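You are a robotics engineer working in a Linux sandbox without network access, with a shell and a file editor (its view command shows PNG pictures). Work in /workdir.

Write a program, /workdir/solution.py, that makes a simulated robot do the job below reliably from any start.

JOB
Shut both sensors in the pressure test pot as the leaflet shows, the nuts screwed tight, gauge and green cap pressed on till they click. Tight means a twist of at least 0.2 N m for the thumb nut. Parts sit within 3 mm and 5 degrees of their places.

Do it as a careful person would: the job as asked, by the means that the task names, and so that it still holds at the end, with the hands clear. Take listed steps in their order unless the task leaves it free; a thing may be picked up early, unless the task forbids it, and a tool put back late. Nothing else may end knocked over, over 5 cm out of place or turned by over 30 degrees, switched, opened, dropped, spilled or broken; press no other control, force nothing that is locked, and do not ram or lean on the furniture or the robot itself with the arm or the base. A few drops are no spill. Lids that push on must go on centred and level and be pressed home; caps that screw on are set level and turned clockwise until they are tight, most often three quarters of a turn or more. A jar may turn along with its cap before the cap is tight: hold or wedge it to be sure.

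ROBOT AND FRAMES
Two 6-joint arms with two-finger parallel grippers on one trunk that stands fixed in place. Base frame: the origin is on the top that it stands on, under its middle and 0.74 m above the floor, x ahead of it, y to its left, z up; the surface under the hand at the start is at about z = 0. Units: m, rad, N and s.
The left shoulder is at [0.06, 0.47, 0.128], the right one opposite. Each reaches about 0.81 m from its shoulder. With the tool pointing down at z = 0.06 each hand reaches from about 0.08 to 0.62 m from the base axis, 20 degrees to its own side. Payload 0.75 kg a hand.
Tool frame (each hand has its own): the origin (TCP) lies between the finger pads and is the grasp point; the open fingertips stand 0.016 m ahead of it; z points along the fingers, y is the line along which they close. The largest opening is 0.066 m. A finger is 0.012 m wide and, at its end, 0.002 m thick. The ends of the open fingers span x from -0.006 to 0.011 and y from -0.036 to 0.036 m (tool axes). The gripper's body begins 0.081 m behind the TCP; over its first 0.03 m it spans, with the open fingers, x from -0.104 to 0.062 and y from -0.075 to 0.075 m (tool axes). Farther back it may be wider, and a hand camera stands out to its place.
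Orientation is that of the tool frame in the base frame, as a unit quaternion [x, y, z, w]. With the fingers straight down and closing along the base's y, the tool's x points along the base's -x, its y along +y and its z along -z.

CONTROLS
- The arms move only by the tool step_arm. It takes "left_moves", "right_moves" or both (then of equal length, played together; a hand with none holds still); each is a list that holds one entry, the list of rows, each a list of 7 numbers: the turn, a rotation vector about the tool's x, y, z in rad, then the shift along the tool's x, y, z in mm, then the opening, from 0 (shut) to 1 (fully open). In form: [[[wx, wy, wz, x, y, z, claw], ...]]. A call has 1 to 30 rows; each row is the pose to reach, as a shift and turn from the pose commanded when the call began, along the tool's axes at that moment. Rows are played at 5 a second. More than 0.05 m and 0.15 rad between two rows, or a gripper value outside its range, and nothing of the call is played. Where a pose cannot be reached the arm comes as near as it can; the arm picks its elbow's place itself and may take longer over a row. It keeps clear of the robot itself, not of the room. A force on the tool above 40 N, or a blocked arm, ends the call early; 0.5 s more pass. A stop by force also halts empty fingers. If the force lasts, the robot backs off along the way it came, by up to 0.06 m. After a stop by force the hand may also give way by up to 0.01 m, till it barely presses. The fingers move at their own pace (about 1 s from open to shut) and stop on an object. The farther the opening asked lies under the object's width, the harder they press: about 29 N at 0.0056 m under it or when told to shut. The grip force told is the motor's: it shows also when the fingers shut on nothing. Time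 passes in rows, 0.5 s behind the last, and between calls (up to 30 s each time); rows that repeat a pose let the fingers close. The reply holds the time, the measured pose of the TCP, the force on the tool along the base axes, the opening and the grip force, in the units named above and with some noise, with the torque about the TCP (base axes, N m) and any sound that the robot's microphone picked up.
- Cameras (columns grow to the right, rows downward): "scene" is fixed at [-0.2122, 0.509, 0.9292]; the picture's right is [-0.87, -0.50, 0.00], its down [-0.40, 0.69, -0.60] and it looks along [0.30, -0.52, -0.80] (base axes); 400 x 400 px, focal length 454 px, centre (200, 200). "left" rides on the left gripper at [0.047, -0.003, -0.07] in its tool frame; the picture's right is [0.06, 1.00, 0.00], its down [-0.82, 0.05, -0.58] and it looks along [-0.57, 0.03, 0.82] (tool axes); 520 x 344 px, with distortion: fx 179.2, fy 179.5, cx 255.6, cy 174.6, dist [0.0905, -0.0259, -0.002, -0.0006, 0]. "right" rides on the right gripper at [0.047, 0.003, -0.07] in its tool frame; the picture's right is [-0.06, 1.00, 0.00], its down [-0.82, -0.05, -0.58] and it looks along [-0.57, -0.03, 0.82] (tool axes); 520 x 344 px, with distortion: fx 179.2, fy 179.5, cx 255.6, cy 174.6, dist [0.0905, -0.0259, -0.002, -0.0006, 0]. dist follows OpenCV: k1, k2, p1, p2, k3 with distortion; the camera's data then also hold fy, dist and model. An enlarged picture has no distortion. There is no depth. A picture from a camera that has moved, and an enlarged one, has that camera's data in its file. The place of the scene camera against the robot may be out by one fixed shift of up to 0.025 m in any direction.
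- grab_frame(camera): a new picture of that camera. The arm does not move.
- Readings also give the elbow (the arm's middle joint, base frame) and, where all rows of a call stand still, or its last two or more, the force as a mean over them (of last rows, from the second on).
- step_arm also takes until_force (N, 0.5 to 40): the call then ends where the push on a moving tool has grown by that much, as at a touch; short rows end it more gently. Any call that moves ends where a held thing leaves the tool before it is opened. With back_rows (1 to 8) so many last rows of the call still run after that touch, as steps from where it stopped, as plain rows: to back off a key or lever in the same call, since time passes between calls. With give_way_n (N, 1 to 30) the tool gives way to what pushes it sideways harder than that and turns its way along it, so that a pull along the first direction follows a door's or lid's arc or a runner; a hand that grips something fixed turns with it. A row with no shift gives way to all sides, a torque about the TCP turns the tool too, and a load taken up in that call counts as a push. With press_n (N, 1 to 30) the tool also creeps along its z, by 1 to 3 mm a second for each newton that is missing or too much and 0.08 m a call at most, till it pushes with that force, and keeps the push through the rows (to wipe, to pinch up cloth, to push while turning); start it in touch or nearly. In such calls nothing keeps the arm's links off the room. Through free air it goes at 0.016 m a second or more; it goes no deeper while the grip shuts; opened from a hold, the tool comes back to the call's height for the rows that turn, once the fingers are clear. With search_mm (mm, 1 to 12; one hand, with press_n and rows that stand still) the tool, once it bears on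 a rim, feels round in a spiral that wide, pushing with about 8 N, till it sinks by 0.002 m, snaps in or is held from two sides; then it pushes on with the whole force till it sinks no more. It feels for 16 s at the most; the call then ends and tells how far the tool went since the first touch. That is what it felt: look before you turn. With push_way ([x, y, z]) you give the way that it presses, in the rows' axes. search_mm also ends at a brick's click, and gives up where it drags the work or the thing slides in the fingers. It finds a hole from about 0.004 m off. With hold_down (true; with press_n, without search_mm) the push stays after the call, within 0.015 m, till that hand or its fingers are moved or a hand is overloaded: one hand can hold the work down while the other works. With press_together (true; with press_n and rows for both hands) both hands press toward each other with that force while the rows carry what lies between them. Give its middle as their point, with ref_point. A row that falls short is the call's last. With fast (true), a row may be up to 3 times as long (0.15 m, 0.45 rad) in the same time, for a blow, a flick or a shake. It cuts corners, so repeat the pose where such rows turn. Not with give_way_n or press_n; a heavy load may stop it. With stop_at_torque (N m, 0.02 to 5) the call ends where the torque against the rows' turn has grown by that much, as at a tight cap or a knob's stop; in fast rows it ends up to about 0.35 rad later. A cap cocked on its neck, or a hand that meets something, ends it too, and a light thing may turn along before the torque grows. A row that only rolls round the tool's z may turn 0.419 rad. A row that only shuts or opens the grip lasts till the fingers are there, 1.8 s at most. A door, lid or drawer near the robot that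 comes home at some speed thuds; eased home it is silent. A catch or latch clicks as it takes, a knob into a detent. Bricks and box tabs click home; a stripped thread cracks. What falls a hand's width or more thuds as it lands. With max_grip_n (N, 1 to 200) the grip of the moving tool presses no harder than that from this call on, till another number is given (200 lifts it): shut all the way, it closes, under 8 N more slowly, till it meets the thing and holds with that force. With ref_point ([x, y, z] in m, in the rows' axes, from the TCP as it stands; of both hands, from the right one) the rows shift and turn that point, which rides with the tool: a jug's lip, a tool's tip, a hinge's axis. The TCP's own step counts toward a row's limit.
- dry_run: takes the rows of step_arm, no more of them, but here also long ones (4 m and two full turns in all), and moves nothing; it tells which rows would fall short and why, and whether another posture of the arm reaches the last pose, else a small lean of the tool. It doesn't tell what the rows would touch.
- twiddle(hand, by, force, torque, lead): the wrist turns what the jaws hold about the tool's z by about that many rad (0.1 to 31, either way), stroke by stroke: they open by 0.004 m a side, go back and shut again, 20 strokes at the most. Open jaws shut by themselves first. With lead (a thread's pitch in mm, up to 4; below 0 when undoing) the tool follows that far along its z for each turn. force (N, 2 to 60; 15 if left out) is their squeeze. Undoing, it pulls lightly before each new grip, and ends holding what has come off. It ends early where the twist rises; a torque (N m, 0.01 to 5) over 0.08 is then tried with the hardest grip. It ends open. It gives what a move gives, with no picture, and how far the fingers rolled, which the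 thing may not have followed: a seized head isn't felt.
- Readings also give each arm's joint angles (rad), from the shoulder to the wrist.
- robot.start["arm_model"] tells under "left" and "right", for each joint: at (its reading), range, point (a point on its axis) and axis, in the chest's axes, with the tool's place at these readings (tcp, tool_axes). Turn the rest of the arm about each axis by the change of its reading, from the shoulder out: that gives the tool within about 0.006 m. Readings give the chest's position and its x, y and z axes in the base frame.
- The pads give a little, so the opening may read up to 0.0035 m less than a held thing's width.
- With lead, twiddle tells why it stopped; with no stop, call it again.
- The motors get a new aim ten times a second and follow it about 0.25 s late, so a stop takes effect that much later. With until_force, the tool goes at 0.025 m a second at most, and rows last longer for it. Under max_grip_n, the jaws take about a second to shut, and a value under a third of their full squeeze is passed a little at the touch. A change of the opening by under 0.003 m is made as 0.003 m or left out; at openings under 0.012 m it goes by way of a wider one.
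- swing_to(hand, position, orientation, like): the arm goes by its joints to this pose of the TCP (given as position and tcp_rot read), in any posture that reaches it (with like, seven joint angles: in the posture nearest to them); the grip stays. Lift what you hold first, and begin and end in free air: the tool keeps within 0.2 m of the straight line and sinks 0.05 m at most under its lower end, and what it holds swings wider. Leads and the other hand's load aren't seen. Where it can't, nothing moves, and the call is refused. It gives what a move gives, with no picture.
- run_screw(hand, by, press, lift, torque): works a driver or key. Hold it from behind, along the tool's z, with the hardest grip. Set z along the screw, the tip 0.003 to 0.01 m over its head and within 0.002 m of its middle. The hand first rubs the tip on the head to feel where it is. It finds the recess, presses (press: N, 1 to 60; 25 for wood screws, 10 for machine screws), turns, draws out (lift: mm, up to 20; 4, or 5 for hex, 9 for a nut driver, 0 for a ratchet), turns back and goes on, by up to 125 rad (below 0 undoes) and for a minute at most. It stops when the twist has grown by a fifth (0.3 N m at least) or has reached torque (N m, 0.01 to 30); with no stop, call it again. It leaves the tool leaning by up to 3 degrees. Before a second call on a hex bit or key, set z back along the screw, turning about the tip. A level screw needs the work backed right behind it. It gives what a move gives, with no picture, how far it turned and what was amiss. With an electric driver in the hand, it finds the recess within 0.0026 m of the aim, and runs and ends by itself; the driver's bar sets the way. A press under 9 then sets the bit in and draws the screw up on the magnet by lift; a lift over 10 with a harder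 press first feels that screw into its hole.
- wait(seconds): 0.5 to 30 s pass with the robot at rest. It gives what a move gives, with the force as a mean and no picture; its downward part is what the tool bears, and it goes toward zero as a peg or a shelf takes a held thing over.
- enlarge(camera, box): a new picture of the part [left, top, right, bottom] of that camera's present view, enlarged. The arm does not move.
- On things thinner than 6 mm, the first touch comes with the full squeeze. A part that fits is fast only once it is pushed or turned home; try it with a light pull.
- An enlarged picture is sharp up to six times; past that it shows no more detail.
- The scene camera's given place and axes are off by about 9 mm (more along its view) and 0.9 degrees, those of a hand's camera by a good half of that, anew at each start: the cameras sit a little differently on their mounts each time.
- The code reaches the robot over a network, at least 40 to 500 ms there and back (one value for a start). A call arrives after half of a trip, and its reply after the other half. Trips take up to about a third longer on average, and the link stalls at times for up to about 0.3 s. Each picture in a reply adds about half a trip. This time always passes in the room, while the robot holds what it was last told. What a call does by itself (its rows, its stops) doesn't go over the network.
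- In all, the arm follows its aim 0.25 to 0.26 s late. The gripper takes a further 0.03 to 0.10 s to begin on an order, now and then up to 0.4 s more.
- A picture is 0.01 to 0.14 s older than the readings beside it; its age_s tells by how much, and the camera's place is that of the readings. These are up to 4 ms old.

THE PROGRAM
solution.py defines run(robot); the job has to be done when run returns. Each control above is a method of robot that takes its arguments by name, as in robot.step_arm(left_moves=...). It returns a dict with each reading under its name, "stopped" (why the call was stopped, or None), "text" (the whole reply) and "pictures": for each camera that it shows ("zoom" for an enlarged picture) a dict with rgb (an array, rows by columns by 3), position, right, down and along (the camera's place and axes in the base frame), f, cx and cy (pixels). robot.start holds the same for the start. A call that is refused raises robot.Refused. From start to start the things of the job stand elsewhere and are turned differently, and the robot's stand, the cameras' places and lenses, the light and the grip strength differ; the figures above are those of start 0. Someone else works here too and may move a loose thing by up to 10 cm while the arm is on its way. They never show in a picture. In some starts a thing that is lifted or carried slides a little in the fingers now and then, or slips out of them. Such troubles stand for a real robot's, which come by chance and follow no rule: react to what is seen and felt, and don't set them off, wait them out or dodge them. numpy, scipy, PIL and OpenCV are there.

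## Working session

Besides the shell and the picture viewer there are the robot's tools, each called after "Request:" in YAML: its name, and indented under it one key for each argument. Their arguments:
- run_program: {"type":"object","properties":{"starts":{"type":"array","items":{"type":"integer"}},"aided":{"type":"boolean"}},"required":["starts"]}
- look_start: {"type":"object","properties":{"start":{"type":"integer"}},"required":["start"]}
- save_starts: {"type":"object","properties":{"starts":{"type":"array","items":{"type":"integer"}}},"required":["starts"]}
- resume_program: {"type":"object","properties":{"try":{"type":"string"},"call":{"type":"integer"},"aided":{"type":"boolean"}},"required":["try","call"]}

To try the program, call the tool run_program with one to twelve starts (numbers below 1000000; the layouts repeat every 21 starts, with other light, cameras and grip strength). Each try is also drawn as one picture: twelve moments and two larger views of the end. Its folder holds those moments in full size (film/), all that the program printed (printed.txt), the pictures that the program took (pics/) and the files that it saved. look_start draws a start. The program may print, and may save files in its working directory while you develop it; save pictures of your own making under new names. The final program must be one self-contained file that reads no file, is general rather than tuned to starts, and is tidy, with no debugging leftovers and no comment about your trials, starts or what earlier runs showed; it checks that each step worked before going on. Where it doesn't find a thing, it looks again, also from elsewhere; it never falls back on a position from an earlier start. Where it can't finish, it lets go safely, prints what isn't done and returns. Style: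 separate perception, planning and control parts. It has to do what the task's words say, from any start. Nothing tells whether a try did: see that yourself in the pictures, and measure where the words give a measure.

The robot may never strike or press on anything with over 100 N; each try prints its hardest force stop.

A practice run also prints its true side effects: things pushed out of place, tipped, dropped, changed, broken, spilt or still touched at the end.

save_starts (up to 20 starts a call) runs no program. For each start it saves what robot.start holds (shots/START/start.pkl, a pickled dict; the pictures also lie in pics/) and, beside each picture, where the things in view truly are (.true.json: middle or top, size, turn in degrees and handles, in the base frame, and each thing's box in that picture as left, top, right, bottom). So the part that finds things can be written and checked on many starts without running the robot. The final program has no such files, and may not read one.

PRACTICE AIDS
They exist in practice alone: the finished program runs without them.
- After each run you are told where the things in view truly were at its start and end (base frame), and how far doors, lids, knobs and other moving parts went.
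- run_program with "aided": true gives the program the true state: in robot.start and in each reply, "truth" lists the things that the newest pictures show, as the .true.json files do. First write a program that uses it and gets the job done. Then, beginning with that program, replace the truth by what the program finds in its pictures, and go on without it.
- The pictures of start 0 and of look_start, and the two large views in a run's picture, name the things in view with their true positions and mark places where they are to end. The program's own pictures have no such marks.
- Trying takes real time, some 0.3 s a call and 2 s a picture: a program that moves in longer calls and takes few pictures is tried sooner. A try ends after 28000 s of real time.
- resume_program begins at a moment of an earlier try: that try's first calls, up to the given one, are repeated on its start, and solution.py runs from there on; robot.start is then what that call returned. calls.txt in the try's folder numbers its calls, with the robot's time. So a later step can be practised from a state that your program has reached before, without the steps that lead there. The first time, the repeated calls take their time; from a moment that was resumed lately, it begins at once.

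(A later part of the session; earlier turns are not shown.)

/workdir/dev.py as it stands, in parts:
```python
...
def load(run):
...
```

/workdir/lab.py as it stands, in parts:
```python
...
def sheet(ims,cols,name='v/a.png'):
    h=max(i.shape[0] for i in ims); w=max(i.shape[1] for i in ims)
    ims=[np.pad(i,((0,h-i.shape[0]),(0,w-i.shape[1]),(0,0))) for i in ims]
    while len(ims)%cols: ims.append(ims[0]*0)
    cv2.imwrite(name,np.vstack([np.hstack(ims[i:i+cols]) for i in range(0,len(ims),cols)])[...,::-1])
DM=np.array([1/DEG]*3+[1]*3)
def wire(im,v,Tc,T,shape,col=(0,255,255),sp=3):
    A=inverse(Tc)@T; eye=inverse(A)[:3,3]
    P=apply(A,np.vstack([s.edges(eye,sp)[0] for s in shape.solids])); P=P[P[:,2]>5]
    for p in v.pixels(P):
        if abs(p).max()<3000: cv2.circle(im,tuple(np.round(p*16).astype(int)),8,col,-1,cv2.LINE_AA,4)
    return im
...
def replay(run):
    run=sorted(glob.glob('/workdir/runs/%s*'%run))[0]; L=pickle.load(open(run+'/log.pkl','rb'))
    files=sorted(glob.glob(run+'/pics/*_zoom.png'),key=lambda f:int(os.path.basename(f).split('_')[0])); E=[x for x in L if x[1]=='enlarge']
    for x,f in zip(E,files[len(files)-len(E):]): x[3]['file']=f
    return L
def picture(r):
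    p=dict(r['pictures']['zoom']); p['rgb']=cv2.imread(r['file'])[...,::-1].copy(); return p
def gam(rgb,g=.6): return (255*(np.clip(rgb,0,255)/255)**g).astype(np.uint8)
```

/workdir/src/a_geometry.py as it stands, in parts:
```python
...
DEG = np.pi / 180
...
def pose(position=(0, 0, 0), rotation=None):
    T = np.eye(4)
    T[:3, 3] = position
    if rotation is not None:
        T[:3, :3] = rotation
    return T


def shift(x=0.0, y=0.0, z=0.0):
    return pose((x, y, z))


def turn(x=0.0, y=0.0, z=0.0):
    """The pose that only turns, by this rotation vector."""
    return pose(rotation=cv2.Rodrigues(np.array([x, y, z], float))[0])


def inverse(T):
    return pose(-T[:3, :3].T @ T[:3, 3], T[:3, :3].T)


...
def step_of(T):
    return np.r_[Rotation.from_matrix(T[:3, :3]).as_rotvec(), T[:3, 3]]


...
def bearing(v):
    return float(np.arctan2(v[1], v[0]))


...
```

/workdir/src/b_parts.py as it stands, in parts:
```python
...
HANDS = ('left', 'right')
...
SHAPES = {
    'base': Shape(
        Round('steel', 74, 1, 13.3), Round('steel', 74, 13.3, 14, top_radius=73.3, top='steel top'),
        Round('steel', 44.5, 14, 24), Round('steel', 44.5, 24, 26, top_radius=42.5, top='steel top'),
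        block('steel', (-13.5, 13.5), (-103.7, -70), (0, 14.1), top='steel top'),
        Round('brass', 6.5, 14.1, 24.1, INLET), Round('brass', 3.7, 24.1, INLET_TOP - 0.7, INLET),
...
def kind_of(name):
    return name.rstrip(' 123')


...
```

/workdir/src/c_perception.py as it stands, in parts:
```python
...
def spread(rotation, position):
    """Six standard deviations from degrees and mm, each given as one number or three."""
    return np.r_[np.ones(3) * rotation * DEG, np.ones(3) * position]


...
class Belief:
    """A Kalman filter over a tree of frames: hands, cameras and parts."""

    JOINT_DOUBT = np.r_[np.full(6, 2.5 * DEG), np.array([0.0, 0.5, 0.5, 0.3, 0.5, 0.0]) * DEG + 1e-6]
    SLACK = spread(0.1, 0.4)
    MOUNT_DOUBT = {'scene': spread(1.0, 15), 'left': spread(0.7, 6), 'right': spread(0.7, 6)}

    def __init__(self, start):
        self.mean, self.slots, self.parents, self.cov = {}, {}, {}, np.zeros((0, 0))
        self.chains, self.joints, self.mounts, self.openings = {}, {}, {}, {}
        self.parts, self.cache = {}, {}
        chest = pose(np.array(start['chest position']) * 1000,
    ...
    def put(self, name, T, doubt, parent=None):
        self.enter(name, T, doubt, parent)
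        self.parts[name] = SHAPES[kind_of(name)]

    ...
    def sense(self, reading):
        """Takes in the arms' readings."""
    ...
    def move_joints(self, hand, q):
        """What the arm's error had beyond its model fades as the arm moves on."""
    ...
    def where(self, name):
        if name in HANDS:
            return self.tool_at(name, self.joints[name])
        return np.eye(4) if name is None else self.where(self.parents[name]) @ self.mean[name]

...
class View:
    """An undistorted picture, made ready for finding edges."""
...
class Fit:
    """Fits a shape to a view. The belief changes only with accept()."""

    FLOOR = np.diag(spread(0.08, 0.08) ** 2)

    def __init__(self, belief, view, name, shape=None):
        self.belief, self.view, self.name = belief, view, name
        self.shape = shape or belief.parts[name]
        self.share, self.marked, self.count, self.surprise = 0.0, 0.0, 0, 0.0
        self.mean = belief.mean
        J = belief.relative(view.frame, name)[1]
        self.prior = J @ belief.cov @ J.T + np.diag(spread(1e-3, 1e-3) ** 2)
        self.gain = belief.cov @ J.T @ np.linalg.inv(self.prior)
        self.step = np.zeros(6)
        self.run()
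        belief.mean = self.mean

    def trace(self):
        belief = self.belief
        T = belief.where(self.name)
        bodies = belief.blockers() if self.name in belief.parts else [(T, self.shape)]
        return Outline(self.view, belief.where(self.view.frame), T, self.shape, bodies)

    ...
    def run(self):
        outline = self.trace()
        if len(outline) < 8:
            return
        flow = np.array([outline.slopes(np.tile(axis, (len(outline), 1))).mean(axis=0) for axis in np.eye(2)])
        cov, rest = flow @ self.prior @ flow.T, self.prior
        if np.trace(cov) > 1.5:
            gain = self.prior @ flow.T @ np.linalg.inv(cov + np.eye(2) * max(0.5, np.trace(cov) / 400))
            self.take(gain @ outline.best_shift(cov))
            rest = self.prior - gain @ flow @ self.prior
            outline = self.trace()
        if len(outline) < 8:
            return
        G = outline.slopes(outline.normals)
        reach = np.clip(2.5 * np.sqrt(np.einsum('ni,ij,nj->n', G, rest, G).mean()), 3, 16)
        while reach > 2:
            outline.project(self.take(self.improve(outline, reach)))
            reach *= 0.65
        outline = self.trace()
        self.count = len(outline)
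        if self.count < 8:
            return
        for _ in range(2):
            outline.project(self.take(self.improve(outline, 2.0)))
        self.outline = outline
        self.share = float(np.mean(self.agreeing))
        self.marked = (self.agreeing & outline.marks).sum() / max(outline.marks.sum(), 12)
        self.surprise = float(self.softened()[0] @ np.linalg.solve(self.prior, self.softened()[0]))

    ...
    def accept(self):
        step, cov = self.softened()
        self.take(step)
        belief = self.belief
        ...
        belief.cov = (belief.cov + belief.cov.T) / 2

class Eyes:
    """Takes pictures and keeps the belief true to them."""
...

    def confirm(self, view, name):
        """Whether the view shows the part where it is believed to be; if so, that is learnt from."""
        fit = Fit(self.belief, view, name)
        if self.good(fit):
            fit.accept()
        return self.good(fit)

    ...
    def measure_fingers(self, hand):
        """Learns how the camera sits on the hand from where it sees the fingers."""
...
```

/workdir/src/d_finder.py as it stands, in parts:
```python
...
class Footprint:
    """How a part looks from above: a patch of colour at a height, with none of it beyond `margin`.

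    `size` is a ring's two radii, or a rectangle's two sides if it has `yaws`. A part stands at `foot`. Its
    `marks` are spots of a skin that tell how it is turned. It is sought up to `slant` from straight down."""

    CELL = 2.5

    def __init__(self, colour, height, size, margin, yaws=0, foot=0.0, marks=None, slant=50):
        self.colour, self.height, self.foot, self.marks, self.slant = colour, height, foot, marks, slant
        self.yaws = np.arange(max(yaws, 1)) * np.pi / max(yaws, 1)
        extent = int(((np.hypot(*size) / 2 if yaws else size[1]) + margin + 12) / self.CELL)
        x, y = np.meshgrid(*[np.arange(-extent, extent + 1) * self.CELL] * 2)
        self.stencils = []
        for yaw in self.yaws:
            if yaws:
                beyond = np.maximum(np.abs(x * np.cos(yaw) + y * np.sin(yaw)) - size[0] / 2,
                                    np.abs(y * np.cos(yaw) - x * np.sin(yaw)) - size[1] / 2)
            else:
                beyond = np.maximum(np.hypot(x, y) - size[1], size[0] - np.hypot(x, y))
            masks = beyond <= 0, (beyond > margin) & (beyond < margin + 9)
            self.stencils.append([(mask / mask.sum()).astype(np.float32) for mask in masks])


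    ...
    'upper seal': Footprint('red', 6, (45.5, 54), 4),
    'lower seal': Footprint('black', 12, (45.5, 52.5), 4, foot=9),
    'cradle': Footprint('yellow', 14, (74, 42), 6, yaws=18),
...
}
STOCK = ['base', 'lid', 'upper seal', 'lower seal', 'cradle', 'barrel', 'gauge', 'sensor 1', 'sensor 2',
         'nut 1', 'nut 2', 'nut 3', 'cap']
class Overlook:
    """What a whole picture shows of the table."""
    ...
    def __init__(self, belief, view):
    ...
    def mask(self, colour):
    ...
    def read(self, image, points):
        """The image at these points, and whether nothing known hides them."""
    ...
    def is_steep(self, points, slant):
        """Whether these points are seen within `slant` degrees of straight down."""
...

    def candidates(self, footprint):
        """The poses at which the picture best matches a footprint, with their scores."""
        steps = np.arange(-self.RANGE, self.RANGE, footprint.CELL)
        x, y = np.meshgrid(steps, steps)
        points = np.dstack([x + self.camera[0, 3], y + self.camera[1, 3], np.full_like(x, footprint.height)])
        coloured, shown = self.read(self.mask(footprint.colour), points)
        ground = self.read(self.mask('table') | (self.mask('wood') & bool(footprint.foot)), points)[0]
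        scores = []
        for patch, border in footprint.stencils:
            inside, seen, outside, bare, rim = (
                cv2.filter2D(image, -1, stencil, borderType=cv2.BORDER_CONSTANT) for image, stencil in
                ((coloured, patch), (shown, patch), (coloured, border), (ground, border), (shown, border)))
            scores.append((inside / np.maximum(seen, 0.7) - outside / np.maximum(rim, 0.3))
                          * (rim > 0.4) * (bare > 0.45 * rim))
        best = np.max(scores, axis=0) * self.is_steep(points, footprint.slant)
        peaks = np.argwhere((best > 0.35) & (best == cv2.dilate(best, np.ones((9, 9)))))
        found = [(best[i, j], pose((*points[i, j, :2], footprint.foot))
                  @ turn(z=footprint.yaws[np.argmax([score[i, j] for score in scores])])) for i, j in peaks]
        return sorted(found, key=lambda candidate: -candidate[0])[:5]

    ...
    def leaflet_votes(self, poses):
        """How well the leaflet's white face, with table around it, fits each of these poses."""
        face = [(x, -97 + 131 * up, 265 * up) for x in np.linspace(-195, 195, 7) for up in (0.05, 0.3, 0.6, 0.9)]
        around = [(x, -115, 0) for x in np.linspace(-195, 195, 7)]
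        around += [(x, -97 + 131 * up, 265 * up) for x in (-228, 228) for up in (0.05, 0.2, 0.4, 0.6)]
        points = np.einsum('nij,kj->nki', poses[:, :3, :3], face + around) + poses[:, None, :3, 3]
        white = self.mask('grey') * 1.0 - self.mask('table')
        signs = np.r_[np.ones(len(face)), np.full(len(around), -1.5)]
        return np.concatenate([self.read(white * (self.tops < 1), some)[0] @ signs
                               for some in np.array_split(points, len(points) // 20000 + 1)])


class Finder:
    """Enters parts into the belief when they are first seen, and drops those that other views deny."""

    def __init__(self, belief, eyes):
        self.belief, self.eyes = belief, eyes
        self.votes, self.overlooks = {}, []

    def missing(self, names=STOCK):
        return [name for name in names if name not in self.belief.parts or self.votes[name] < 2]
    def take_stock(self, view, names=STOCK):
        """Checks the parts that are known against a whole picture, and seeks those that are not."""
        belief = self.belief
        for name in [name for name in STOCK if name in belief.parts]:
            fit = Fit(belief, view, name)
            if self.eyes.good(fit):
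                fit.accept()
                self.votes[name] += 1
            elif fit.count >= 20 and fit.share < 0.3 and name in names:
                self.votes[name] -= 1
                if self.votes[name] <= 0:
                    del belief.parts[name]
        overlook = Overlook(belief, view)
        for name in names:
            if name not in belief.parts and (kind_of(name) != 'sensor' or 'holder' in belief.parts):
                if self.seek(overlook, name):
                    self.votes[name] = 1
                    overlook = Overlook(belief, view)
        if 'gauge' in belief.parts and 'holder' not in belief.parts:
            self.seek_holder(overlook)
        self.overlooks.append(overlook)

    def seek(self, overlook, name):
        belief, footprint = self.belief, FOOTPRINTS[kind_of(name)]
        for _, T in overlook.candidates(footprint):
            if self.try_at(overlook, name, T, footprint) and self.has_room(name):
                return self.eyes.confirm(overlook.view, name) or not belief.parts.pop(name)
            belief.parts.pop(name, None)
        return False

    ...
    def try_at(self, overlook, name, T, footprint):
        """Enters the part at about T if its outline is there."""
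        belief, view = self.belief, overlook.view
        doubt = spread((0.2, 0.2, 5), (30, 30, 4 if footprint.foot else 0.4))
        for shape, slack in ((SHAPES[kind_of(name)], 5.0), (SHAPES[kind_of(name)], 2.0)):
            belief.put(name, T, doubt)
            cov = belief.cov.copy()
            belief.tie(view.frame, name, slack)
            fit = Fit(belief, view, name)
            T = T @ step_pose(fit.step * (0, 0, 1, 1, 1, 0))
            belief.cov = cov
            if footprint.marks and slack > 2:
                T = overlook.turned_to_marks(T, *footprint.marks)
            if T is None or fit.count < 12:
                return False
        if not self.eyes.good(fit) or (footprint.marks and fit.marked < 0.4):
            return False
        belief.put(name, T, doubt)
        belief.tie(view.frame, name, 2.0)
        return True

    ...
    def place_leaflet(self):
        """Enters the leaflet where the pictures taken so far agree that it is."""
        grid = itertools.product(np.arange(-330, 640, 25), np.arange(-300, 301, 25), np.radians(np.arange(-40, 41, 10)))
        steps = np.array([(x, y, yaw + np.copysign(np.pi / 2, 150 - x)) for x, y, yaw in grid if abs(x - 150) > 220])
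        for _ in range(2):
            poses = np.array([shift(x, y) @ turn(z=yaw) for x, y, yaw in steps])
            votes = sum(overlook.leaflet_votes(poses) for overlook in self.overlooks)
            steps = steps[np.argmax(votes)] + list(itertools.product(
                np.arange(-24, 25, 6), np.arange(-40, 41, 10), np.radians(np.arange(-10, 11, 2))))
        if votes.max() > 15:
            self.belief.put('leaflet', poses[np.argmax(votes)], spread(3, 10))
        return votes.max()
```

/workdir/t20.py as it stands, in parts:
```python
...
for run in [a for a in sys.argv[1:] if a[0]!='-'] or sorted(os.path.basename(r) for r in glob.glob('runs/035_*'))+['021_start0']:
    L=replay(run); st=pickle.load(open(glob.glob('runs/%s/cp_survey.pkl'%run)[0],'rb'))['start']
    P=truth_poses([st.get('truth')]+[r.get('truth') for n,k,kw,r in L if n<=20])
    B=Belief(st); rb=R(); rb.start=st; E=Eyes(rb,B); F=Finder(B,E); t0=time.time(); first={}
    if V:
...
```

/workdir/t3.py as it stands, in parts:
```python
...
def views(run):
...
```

View /workdir/v/a.png

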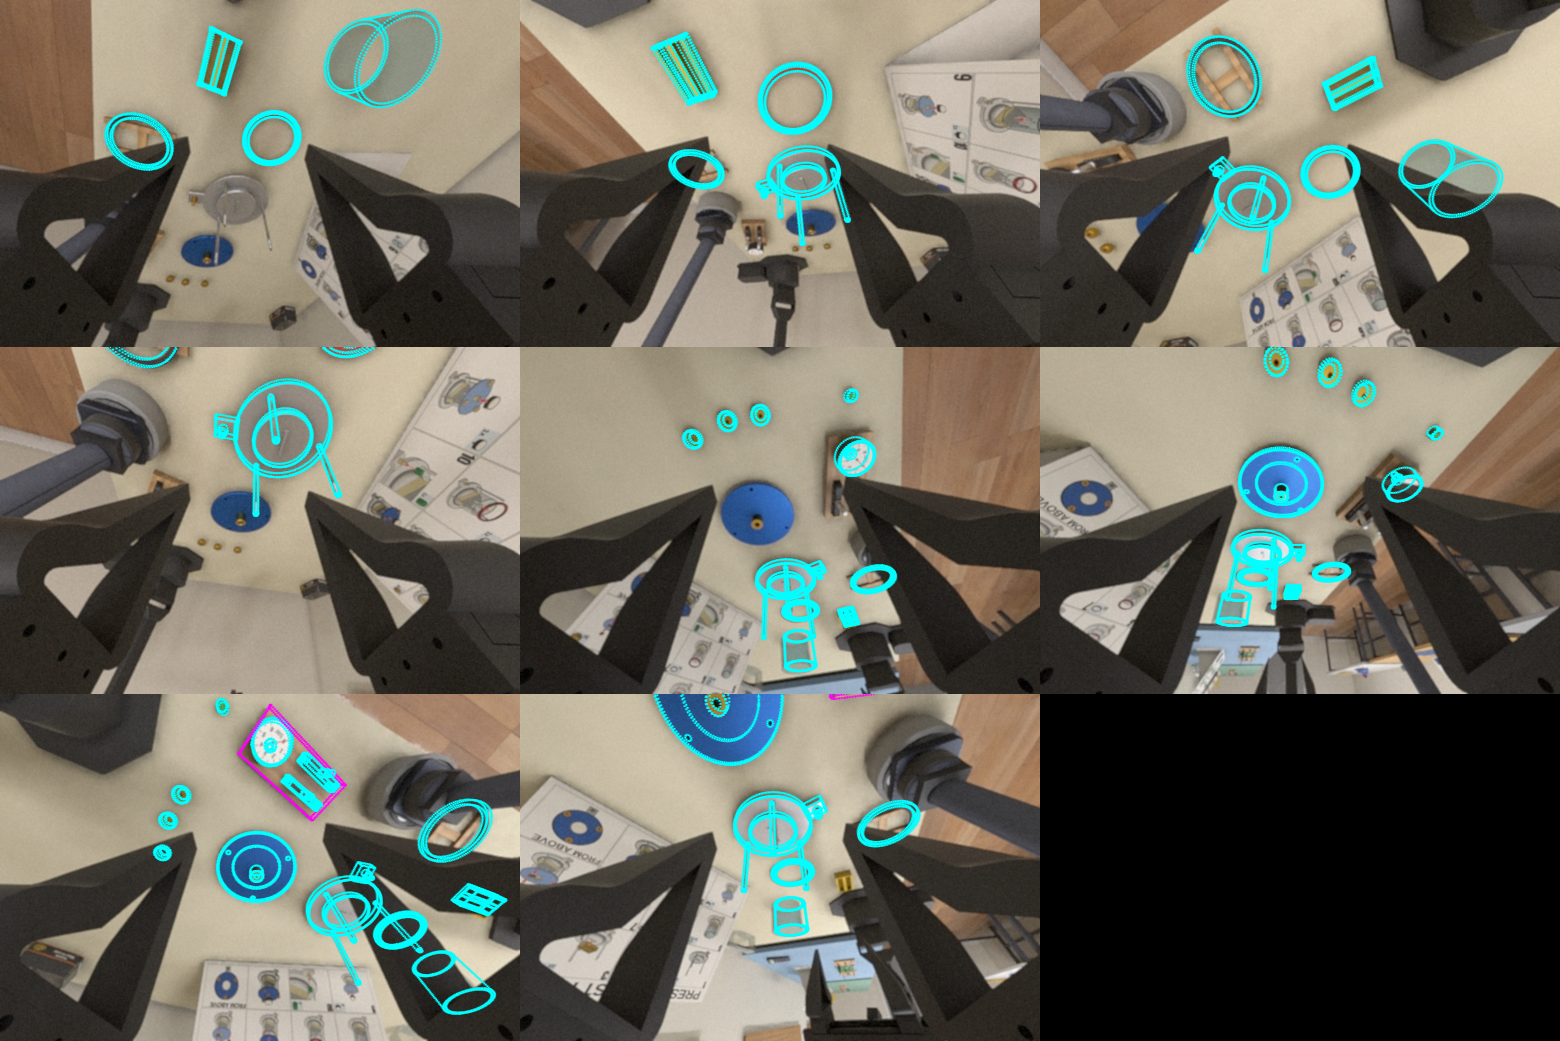

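```bash
cd /workdir; cat > t22.py <<'E'
from lab import *
class R: pass
run=sys.argv[1]
L=replay(run); st=pickle.load(open('runs/%s/cp_survey.pkl'%run,'rb'))['start']
B=Belief(st); rb=R(); rb.start=st; E=Eyes(rb,B); F=Finder(B,E)
og=Eyes.good
def good(self,f):
    ok=og(self,f)
    if f.count>=12: print('      ',f.name,f.count,'%.2f %.1f'%(f.share,f.surprise),ok,f.step*DM)
    return ok
Eyes.good=good
oa=Fit.accept
def acc(self):
    oa(self)
    if self.name in HANDS: print('   fingers',self.count,self.share,self.surprise,step_of(inverse(B.mounts[self.name])@B.mean[self.name+' camera'])*DM)
Fit.accept=acc
for n,kind,kw,r in L:
    if n>int(sys.argv[2]): break
    if kind!='enlarge': B.sense(r); continue
    cam=kw['camera']
    if n<5:
        rb.enlarge=lambda **k: {'pictures':{'zoom':picture(r)}}; E.measure_fingers(cam); continue
    print(n); F.take_stock(View(B,cam,picture(r))); print('  joints',B.mean[cam+' joints']/DEG)
E
python3 t22.py 035_start7 14; python3 t22.py 035_start7 14 | md5sum;  python3 t22.py 035_start7 14 | md5sum
```

```text
   fingers 146 0.8561643835616438 7.1933776130329905 [-0.03 -1.4   0.85  7.6  -0.7  -1.46]
   fingers 146 0.8561643835616438 0.05042791525653914 [-0.02 -1.43  0.86  7.65 -0.7  -1.46]
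   fingers 159 0.9622641509433962 1.2188658985993095 [ 0.27  0.06  0.41 -2.72  4.1  -1.38]
   fingers 159 0.9559748427672956 0.03004318958192829 [ 0.28  0.07  0.41 -2.73  4.13 -1.41]
6
       base 219 0.40 16.1 True [-4.54 -1.56 -6.87  5.37  2.27  1.49]
       upper seal 65 1.00 15.0 True [ -1.7    5.07   1.1    0.07  -0.01 -12.95]
       upper seal 65 1.00 15.3 True [ -1.66   5.11   1.1   -0.06   0.06 -12.86]
       upper seal 65 1.00 15.3 True [ -1.65   5.1    1.1   -0.05   0.05 -12.86]
       lower seal 24 0.92 1.4 True [-0.37  0.61  0.34 -0.1   0.01  3.23]
       lower seal 24 0.92 1.4 True [-0.37  0.62  0.34 -0.01 -0.01  3.26]
       lower seal 24 0.92 1.4 True [-0.37  0.62  0.34 -0.01 -0.01  3.25]
       cradle 60 0.98 0.0 True [-0.03  0.09 -0.05 -0.   -0.   -0.26]
       cradle 60 0.98 0.0 True [-0.06  0.13  0.03 -0.04 -0.02 -0.47]
       cradle 60 0.98 0.0 True [-0.06  0.13  0.03 -0.04 -0.02 -0.47]
       barrel 42 0.95 0.7 True [-0.5  -0.02  0.42  0.02 -0.11 -1.25]
       barrel 42 0.90 0.8 True [-0.53 -0.03  0.47 -0.   -0.03 -1.25]
       barrel 42 0.90 0.8 True [-0.52 -0.02  0.46 -0.01 -0.04 -1.24]
  joints [ 1.46  0.11 -1.78 -6.13  2.45 -1.26 -0.    0.   -0.05 -0.   -0.    0.  ]
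8
       upper seal 73 0.97 5.6 True [ 0.26 -0.25  1.6  -5.63  1.13 -0.63]
       lower seal 23 0.87 8.4 True [ 0.14 -0.4  -4.32 -2.06  2.86 -2.39]
       cradle 76 0.79 2.0 True [ 0.02  0.08 -0.26  0.37 -0.54  0.06]
       base 188 0.45 5.6 True [-0.04 -0.58 -2.48  1.15  1.36  1.42]
       base 188 0.47 5.3 True [-0.27 -0.52 -0.7   0.15  0.44  1.29]
       base 188 0.47 5.3 True [-0.26 -0.5  -0.7   0.19  0.42  1.25]
  joints [ 1.02  2.3  -3.19 -5.69  1.98  1.24  0.   -0.01 -0.31  0.03 -0.21  0.  ]
10
       base 249 0.49 4.3 True [-0.22 -0.03 -0.25  4.24  1.35 -0.04]
       upper seal 44 1.00 21.8 True [-0.24  0.    1.26 -2.18  1.76 -0.07]
       lower seal 56 0.96 28.2 True [ 0.2  -0.43  0.29  0.95  3.05 -0.84]
       cradle 66 0.79 0.3 True [ 0.01  0.05  0.01 -0.13 -0.02 -0.29]
       gauge 31 0.13 0.0 False [-0.   -0.    0.   -0.07  0.22 -0.01]
  joints [ 0.75  2.44 -3.25 -5.52  2.11  0.89  0.   -0.14 -0.34  0.01 -0.36  0.  ]
12
       base 292 0.49 11.8 True [ 0.06 -0.43 -0.21  3.88  0.34  2.67]
       lower seal 14 0.50 0.6 False [-0.01 -0.02 -0.02  0.14 -0.32 -0.3 ]
  joints [ 0.73  2.16 -3.9  -5.41  2.11  0.95  0.    0.32  0.55  0.01  0.38  0.  ]
14
       base 204 0.44 10.2 True [-1.04 -1.32 -1.73 -2.63 16.16  5.32]
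       upper seal 36 0.36 2.3 False [ 0.24 -0.05 -0.37  1.41  0.04  0.69]
       lower seal 23 0.61 2.8 True [-0.13 -0.21 -0.02  0.37  0.09 -2.03]
       cradle 66 0.06 1.3 False [ 0.01 -0.22  0.11 -0.28  0.62  1.36]
       barrel 18 0.06 0.8 False [ 0.19 -0.05  0.1  -0.94  0.16  1.44]
       gauge 37 0.57 1.7 True [ 0.14 -0.03  0.01 -0.09  0.18 -4.24]
       gauge 37 0.54 2.0 True [ 0.15 -0.04  0.01 -0.04  0.13 -4.57]
       gauge 37 0.54 2.0 True [ 0.15 -0.04  0.01 -0.05  0.13 -4.57]
       nut 1 20 0.80 0.5 True [ 0.14 -0.    0.   -0.01 -0.01 -1.26]
       nut 1 20 0.80 0.4 True [ 0.14 -0.    0.    0.03 -0.01 -1.26]
       nut 1 20 0.80 0.4 True [ 0.14 -0.    0.    0.03 -0.01 -1.26]
       nut 2 19 0.74 0.1 True [ 0.08 -0.02  0.    0.   -0.04 -0.72]
       nut 2 19 0.74 0.1 True [ 0.07 -0.02  0.    0.04 -0.07 -0.68]
       nut 2 19 0.74 0.1 True [ 0.07 -0.02  0.    0.04 -0.07 -0.68]
       nut 3 16 0.75 0.1 True [ 0.07 -0.02  0.   -0.08  0.05 -0.57]
       nut 3 16 0.75 0.1 True [ 0.05 -0.02  0.    0.14 -0.07 -0.44]
       nut 3 16 0.75 0.1 True [ 0.05 -0.02  0.    0.14 -0.07 -0.44]
       cap 16 1.00 0.1 True [ 0.07  0.    0.    0.    0.03 -0.59]
       cap 16 1.00 0.1 True [ 0.07  0.    0.    0.05 -0.01 -0.59]
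       cap 16 1.00 0.1 True [ 0.07  0.    0.    0.04 -0.01 -0.59]
       sensor 1 26 0.77 1.5 True [ 0.08  0.1   5.36 -1.22 -6.46 -1.8 ]
       sensor 1 26 0.77 1.5 True [ 0.08  0.1   5.36 -1.22 -6.45 -1.8 ]
  joints [ 0.4  -3.73  4.37 -0.04 -1.77 -1.44 -0.   -0.07  0.13  0.   -0.   -0.  ]
f179dbe5c3273ae7eaba1bd7444d6f47  -
f179dbe5c3273ae7eaba1bd7444d6f47  -
```

```bash
cd /workdir; python3 - <<'E'
p='src/d_finder.py'; s=open(p).read()
s=s.replace('''        self.votes, self.overlooks = {}, []
''','''        self.votes, self.views = {}, []
        self.first_doubts = belief.cov.copy()
''')
s=s.replace('''        self.overlooks.append(overlook)
''','''        self.views.append(view)

    def review(self):
        """Goes through the pictures again from the present estimate: large first corrections leave errors."""
        belief = self.belief
        belief.cov = np.pad(self.first_doubts, (0, len(belief.cov) - len(self.first_doubts)))
        for name in belief.parts:
            T, foot = belief.where(name), FEET.get(kind_of(name), 0.0)
            upright = pose((*T[:2, 3], foot if T[2, 3] > foot - 6 else 0.0)) @ turn(z=bearing(T[:3, 0]))
            belief.put(name, upright, spread((0.2, 0.2, 3), (10, 10, 0.4)))
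        for view in self.recalled():
            for name in sorted(belief.parts, key=lambda name: -self.votes[name]):
                self.eyes.confirm(view, name)

    def recalled(self):
        """The pictures taken so far, each with the arms believed to stand as they did then."""
        belief = self.belief
        joints, openings = dict(belief.joints), belief.openings
        for view in self.views + [None]:
            for hand in HANDS:
                belief.move_joints(hand, (view.joints if view else joints)[hand])
            belief.openings = dict(view.openings) if view else openings
            if view:
                yield view
''')
s=s.replace('''        for _ in range(2):
            poses = np.array([shift(x, y) @ turn(z=yaw) for x, y, yaw in steps])
            votes = sum(overlook.leaflet_votes(poses) for overlook in self.overlooks)''','''        overlooks = [Overlook(self.belief, view) for view in self.recalled()]
        for _ in range(2):
            poses = np.array([shift(x, y) @ turn(z=yaw) for x, y, yaw in steps])
            votes = sum(overlook.leaflet_votes(poses) for overlook in overlooks)''')
s=s.replace("A part stands at `foot`. Its\n    `marks`","Its\n    `marks`")
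s=s.replace("yaws=0, foot=0.0, marks=None, slant=50):\n        self.colour, self.height, self.foot, self.marks, self.slant = colour, height, foot, marks, slant","yaws=0, marks=None, slant=50):\n        self.colour, self.height, self.marks, self.slant = colour, height, marks, slant")
s=s.replace(", foot=9)",")").replace("foot=5, ","").replace("foot=4, ","")
s=s.replace("STOCK = [","FEET = {'lower seal': 9.0, 'gauge': 5.0, 'sensor': 4.0}\nSTOCK = [")
s=s.replace("def candidates(self, footprint):","def candidates(self, footprint, foot):")
s=s.replace("bool(footprint.foot)","bool(foot)").replace("pose((*points[i, j, :2], footprint.foot))","pose((*points[i, j, :2], foot))")
s=s.replace("overlook.candidates(footprint):","overlook.candidates(footprint, FEET.get(kind_of(name), 0.0)):")
s=s.replace("4 if footprint.foot else 0.4","4 if T[2, 3] else 0.4")
s=s.replace("""        for shape, slack in ((SHAPES[kind_of(name)], 5.0), (SHAPES[kind_of(name)], 2.0)):""","""        for slack in (5.0, 2.0):""")
open(p,'w').write(s)
p='src/c_perception.py'; s=open(p).read()
s=s.replace("np.full(6, 2.5 * DEG)","np.full(6, 3.0 * DEG)"); open(p,'w').write(s)
s=open('t20.py').read()
s=s.replace("E=Eyes(rb,B); F=Finder(B,E);","E=Eyes(rb,B); F=None;")
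s=s.replace("        F.take_stock(View(B,cam,picture(r)))\n","        F=F or Finder(B,E); F.take_stock(View(B,cam,picture(r)))\n        if n in (8,12,16,20): F.review()\n")
open('t20.py','w').write(s)
E
python3 t20.py
```

```text
   scene [-0.19 -0.24 -0.17 -7.04  1.62 -4.46] [0.12 0.12 0.07 2.9  2.87 1.2 ]
035_start1 6.5s 0.8s leaflet votes 179.455078125 missing ['sensor 2']
    upper seal@6/9:12 lower seal@6/8:10z8.8 cradle@6/7:12/-1d barrel@6/6:13 lid@12/6:8/-1d base@12/5:10/-1d gauge@14/4:7z4.8 nut 1@14/4:7 nut 2@14/2:8 nut 3@14/4:9 cap@14/3:7 holder@18/1:7/-0d sensor 1@18/3:8/-0dz4.2 sensor 2@18/1:8/-0dz4.1 leaflet@None/None:14/1d
   scene [ -0.6   -0.09   0.81 -12.62  -3.54  12.05] [0.13 0.15 0.1  3.96 3.48 1.9 ]
035_start12 8.5s 0.8s leaflet votes 78.439453125 missing ['lower seal']
    base@6/3:3/-1d lid@6/3:3/-0d gauge@6/5:1z4.6 nut 1@6/4:4 cap@6/3:2 holder@6/1:1/-0d sensor 1@6/5:24/-1dz3.9 sensor 2@6/6:0/0dz4.1 nut 2@8/5:3 nut 3@10/3:3 upper seal@14/2:8 cradle@14/2:7/-1d barrel@16/2:10 leaflet@None/None:684/162d
   scene [ 0.01 -0.07  0.47 -3.24 13.91  2.46] [0.09 0.09 0.06 1.56 1.5  0.93]
035_start15 5.8s 0.7s leaflet votes 207.80615234375 missing []
    base@6/7:3/-0d upper seal@6/8:3 lower seal@6/7:2z8.7 cradle@6/6:1/-0d barrel@6/6:1 lid@14/5:4/-0d gauge@14/4:5z4.7 nut 1@14/4:5 nut 2@14/3:6 nut 3@14/4:4 cap@14/4:6 holder@18/1:4/-0d sensor 1@18/2:4/0dz4.3 sensor 2@18/2:3/-0dz4.3 leaflet@None/None:11/3d
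   scene [-0.81  0.07 -0.46 16.64  7.8   9.62] [0.11 0.11 0.09 2.07 2.23 0.97]
035_start3 6.0s 0.8s leaflet votes 191.5927734375 missing []
    base@6/9:2/1d upper seal@6/9:1 lower seal@6/8:3z8.8 cradle@6/6:3/0d barrel@6/6:2 lid@14/4:3/1d gauge@14/4:4z4.8 nut 1@14/2:5 nut 2@14/3:5 nut 3@14/3:4 cap@16/2:5 holder@18/1:4/0d sensor 1@18/2:4/0dz4.3 sensor 2@18/2:4/0dz4.2 leaflet@None/None:19/-3d
   scene [ 0.18  0.43  1.   -5.47 -8.09  6.44] [0.14 0.13 0.09 2.29 2.59 1.17]
035_start7 6.3s 0.8s leaflet votes 173.73095703125 missing ['barrel', 'sensor 1']
    base@6/5:3/-0d upper seal@6/7:5 lower seal@6/7:2z8.8 cradle@6/7:5/-0d gauge@14/3:3z4.9 nut 1@14/3:4 nut 2@14/4:4 nut 3@14/4:3 cap@14/4:3 lid@16/4:3/-1d holder@18/1:2/-1d sensor 1@18/1:24/1dz4.1 sensor 2@18/2:2/-1dz4.4 leaflet@None/None:9/1d
   scene [ -0.7    1.36  -0.47 -12.79  -3.47  33.17] [0.12 0.1  0.07 2.   2.23 0.94]
035_start8 7.6s 0.7s leaflet votes 74.025390625 missing ['nut 3']
    base@6/9:4/-0d lid@6/7:1/-1d nut 1@6/6:2 nut 2@6/7:3 cap@6/5:4 gauge@8/6:4z4.8 holder@8/1:4/-1d sensor 1@8/6:4/-1dz4.1 sensor 2@8/6:4/-1dz4.1 upper seal@14/4:6 lower seal@14/5:6z8.8 cradle@14/4:7/-1d barrel@16/3:7 leaflet@None/None:679/-174d
   scene [-0.34 -0.05 -0.27 12.47 11.74 12.5 ] [0.09 0.1  0.09 1.9  1.93 1.01]
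021_start0 5.9s 0.8s leaflet votes 217.01904296875 missing []
    upper seal@6/8:2 lower seal@6/7:2z9.0 cradle@6/5:1/0d barrel@6/7:3 base@12/6:2/-0d lid@14/5:3/0d gauge@14/4:3z5.1 nut 1@14/3:3 nut 2@14/3:3 nut 3@14/2:4 cap@16/3:2 holder@18/1:2/0d sensor 1@18/2:3/0dz4.0 sensor 2@18/2:2/-1dz4.2 leaflet@None/None:8/2d
```

```bash
cd /workdir; python3 - <<'E'
p='src/c_perception.py'; s=open(p).read()
s=s.replace('''    """Fits a shape to a view. The belief changes only with accept()."""''','''    """Fits a shape to a view, searching as far as it may be off unless it is known to be `near`.

    The belief changes only with accept()."""''')
s=s.replace("def __init__(self, belief, view, name, shape=None):\n        self.belief, self.view, self.name = belief, view, name","def __init__(self, belief, view, name, shape=None, near=False):\n        self.belief, self.view, self.name, self.near = belief, view, name, near")
s=s.replace("        if np.trace(cov) > 1.5:","        if np.trace(cov) > 1.5 and not self.near:")
s=s.replace("G, rest, G).mean()), 3, 16)","G, rest, G).mean()), 3, 4 if self.near else 16)")
s=s.replace('''    def confirm(self, view, name):
        """Whether the view shows the part where it is believed to be; if so, that is learnt from."""
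        fit = Fit(self.belief, view, name)''','''    def confirm(self, view, name, near=False):
        """Whether the view shows the part where it is believed to be; if so, that is learnt from."""
        fit = Fit(self.belief, view, name, near=near)''')
open(p,'w').write(s)
p='src/d_finder.py'; s=open(p).read()
s=s.replace("                self.eyes.confirm(view, name)\n","                self.eyes.confirm(view, name, near=True)\n")
open(p,'w').write(s)
E
python3 t20.py
```

```text
   scene [-0.21 -0.22 -0.17 -7.47  1.17 -4.64] [0.11 0.11 0.07 2.66 2.71 1.18]
035_start1 6.2s 0.8s leaflet votes 179.8056640625 missing []
    upper seal@6/9:12 lower seal@6/8:10z8.8 cradle@6/7:12/-1d barrel@6/6:13 lid@12/6:8/-1d base@12/5:10/-1d gauge@14/4:7z4.8 nut 1@14/4:7 nut 2@14/2:8 nut 3@14/4:9 cap@14/3:8 holder@18/1:7/-0d sensor 1@18/3:8/0dz4.2 sensor 2@18/2:8/0dz4.1 leaflet@None/None:14/1d
   scene [ -0.57   0.     0.81 -15.58  -2.4    9.69] [0.11 0.11 0.08 2.9  2.8  1.28]
035_start12 8.1s 0.8s leaflet votes 76.0029296875 missing []
    base@6/7:3/-1d lid@6/6:3/-0d gauge@6/7:1z4.6 nut 1@6/4:4 cap@6/4:2 holder@6/1:0/-0d sensor 1@6/8:1/-0dz4.2 sensor 2@6/8:1/0dz4.4 nut 2@8/5:3 nut 3@10/5:3 upper seal@14/4:6 lower seal@14/5:5z8.8 cradle@14/4:6/-0d barrel@16/3:7 leaflet@None/None:686/156d
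   scene [ 0.04 -0.1   0.46 -2.77 14.39  2.66] [0.09 0.09 0.06 1.55 1.5  0.93]
035_start15 5.7s 0.8s leaflet votes 208.3486328125 missing []
    base@6/7:3/-0d upper seal@6/8:3 lower seal@6/7:2z8.7 cradle@6/6:1/-0d barrel@6/6:1 lid@14/5:4/-0d gauge@14/4:5z4.7 nut 1@14/4:5 nut 2@14/3:6 nut 3@14/4:5 cap@14/4:6 holder@18/1:4/-0d sensor 1@18/2:3/0dz4.3 sensor 2@18/2:4/-0dz4.2 leaflet@None/None:3/3d
   scene [-0.83  0.02 -0.51 17.17  7.45  9.97] [0.11 0.11 0.09 2.07 2.22 0.96]
035_start3 6.0s 0.8s leaflet votes 194.04638671875 missing []
    base@6/9:2/1d upper seal@6/9:1 lower seal@6/8:3z8.8 cradle@6/6:3/0d barrel@6/6:2 lid@14/4:2/1d gauge@14/4:4z4.8 nut 1@14/3:4 nut 2@14/2:4 nut 3@14/3:4 cap@16/2:5 holder@18/1:4/0d sensor 1@18/2:3/-1dz4.4 sensor 2@18/2:4/-0dz4.3 leaflet@None/None:20/-5d
   scene [ 0.26  0.37  1.   -4.25 -6.27  6.74] [0.13 0.13 0.09 2.22 2.53 1.17]
035_start7 6.4s 0.9s leaflet votes 173.849609375 missing ['barrel']
    upper seal@6/7:5 lower seal@6/8:2z8.6 cradle@6/7:5/-0d base@6/5:4/-0d lid@14/5:3/-1d gauge@14/3:3z4.9 nut 1@14/2:4 nut 2@14/4:4 nut 3@14/4:4 cap@14/4:3 holder@18/1:2/-1d sensor 1@18/2:2/-1dz4.3 sensor 2@18/2:4/0dz4.3 leaflet@None/None:9/1d
   scene [ -0.68   1.33  -0.47 -12.27  -2.9   33.34] [0.12 0.1  0.07 1.95 2.21 0.93]
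035_start8 8.9s 0.9s leaflet votes 72.5966796875 missing ['nut 3']
    base@6/9:4/-0d lid@6/7:1/-1d nut 1@6/6:2 nut 2@6/7:3 cap@6/5:4 gauge@8/6:4z4.8 holder@8/1:4/-1d sensor 1@8/6:4/-1dz4.1 sensor 2@8/7:4/-1dz4.2 upper seal@14/4:6 lower seal@14/5:6z8.8 cradle@14/4:7/-1d barrel@16/3:7 leaflet@None/None:671/-172d
   scene [-0.34 -0.04 -0.27 12.45 11.75 12.38] [0.09 0.1  0.09 1.9  1.92 1.01]
021_start0 6.8s 0.9s leaflet votes 217.02197265625 missing []
    upper seal@6/8:2 lower seal@6/7:2z9.0 cradle@6/5:1/0d barrel@6/7:2 base@12/6:2/-0d lid@14/5:3/0d gauge@14/4:3z5.1 nut 1@14/3:3 nut 2@14/3:3 nut 3@14/2:4 cap@16/3:2 holder@18/1:2/0d sensor 1@18/2:3/0dz4.0 sensor 2@18/2:2/-1dz4.1 leaflet@None/None:8/2d
```

```bash
cd /workdir; cat > t23.py <<'E'
import sys; sys.argv=[sys.argv[0]]+sys.argv[1:]
exec(open('t20.py').read())
ov=[Overlook(B,v) for v in F.recalled()]
ims=[]
for o in ov:
    print(o.view.camera,o.leaflet_votes(np.array([P['leaflet'],B.where('leaflet')])))
    im=gam(o.view.colour,.8).copy(); im[o.mask('grey')&(o.tops<1)]=(0,160,0); im[o.mask('table')&(o.tops<1)]//=2
    wire(im,o.view,o.camera,P['leaflet'],SHAPES['leaflet'],(255,0,0),6); ims.append(cv2.resize(im,(520,347)))
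sheet(ims,3); print(P['leaflet'][:3,3],bearing(P['leaflet'][:3,0])/DEG)
E
python3 t23.py 035_start8
```

```text
   scene [ -0.68   1.33  -0.47 -12.27  -2.9   33.34] [0.12 0.1  0.07 1.95 2.21 0.93]
035_start8 8.5s 0.8s leaflet votes 72.5966796875 missing ['nut 3']
    base@6/9:4/-0d lid@6/7:1/-1d nut 1@6/6:2 nut 2@6/7:3 cap@6/5:4 gauge@8/6:4z4.8 holder@8/1:4/-1d sensor 1@8/6:4/-1dz4.1 sensor 2@8/7:4/-1dz4.2 upper seal@14/4:6 lower seal@14/5:6z8.8 cradle@14/4:7/-1d barrel@16/3:7 leaflet@None/None:671/-172d
left [2.5 9. ]
left [2.33 3.  ]
left [6.5 7.5]
left [3.5 9. ]
right [11.  3.]
right [6.5 3. ]
right [5.   9.61]
right [3.5  7.12]
scene [33.19 12.  ]
[-211.  -92.    0.] 84.0
```

View /workdir/v/a.png

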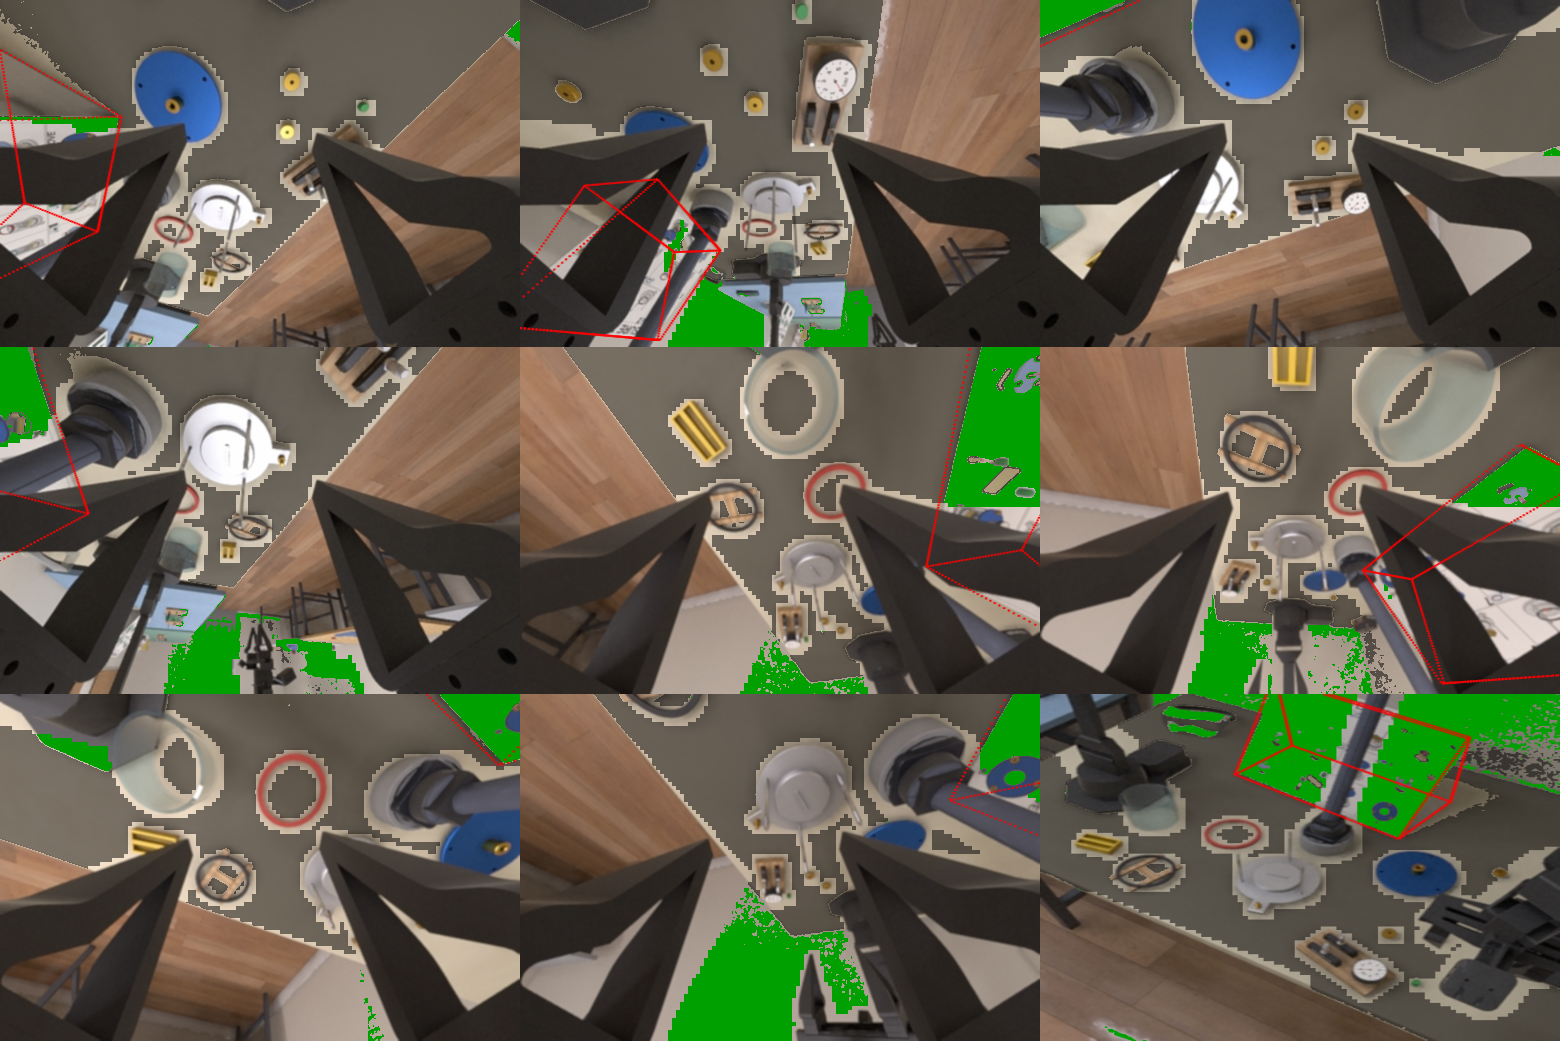

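```bash
cd /workdir; python3 - <<'E'
p='src/d_finder.py'; s=open(p).read()
old=s[s.index("        white = self.mask('grey') * 1.0"):s.index("class Finder:")]
new='''        white, table, free = self.mask('grey'), self.mask('table'), self.tops < 1
        images = (1.5 * white - 0.5 * table - 0.5) * free, 1.5 * (1.0 * table - white) * free
        return np.concatenate([self.read(images[0], some[:, :len(face)])[0].sum(axis=1)
                               + self.read(images[1], some[:, len(face):])[0].sum(axis=1)
                               for some in np.array_split(points, len(points) // 20000 + 1)])


'''
s=s.replace(old,new)
s=s.replace('''        belief = self.belief
        for name in [name for name in STOCK if name in belief.parts]:''','''        belief, overlook = self.belief, Overlook(self.belief, view)
        for name in [name for name in STOCK if name in belief.parts]:''')
s=s.replace("            elif fit.count >= 20 and fit.share < 0.3 and name in names:","            elif fit.count >= 20 and fit.share < 0.3 and overlook.is_steep(belief.where(name)[:3, 3], 45) and name in names:")
open(p,'w').write(s)
E
python3 t20.py | grep -v scene | sed 's/.*leaflet@/   leaflet@/'
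```

```text
035_start1 6.6s 0.9s leaflet votes 178.09229 missing []
   leaflet@None/None:14/1d
035_start12 8.4s 0.8s leaflet votes 67.99707 missing []
   leaflet@None/None:68/-6d
035_start15 6.3s 0.9s leaflet votes 206.64453 missing []
   leaflet@None/None:3/3d
035_start3 6.4s 0.8s leaflet votes 191.57812 missing []
   leaflet@None/None:20/-5d
035_start7 6.0s 0.8s leaflet votes 171.98438 missing ['barrel']
   leaflet@None/None:9/1d
035_start8 7.9s 0.8s leaflet votes 79.74414 missing ['nut 3']
   leaflet@None/None:6/2d
021_start0 5.8s 0.8s leaflet votes 214.12451 missing []
   leaflet@None/None:8/2d
```

```bash
cd /workdir; sed -i "s/ims.append(cv2.resize(im,(520,347)))/wire(im,o.view,o.camera,B.where('leaflet'),SHAPES['leaflet'],(0,0,255),6); ims.append(cv2.resize(im,(520,347)))/" t23.py; python3 t23.py 035_start12
```

```text
   scene [ -0.58   0.02   0.78 -15.86  -3.08  10.55] [0.11 0.11 0.08 2.91 2.81 1.28]
035_start12 8.1s 0.8s leaflet votes 67.99707 missing []
    base@6/8:4/-1d lid@6/6:3/-0d gauge@6/7:1z4.6 nut 1@6/4:4 cap@6/4:2 holder@6/1:0/-0d sensor 1@6/8:1/-0dz4.1 sensor 2@6/8:1/0dz4.3 nut 2@8/5:3 nut 3@10/5:3 upper seal@14/4:6 lower seal@14/5:5z8.8 cradle@14/4:6/-0d barrel@16/3:7 leaflet@None/None:68/-6d
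left [1.5 3. ]
left [0. 0.]
left [1.5 1.5]
left [1.5 1.5]
right [4.  4.5]
right [0. 3.]
right [6. 6.]
right [3.  1.5]
scene [9.78 0.47]
[-219.   42.    0.] 108.0
```

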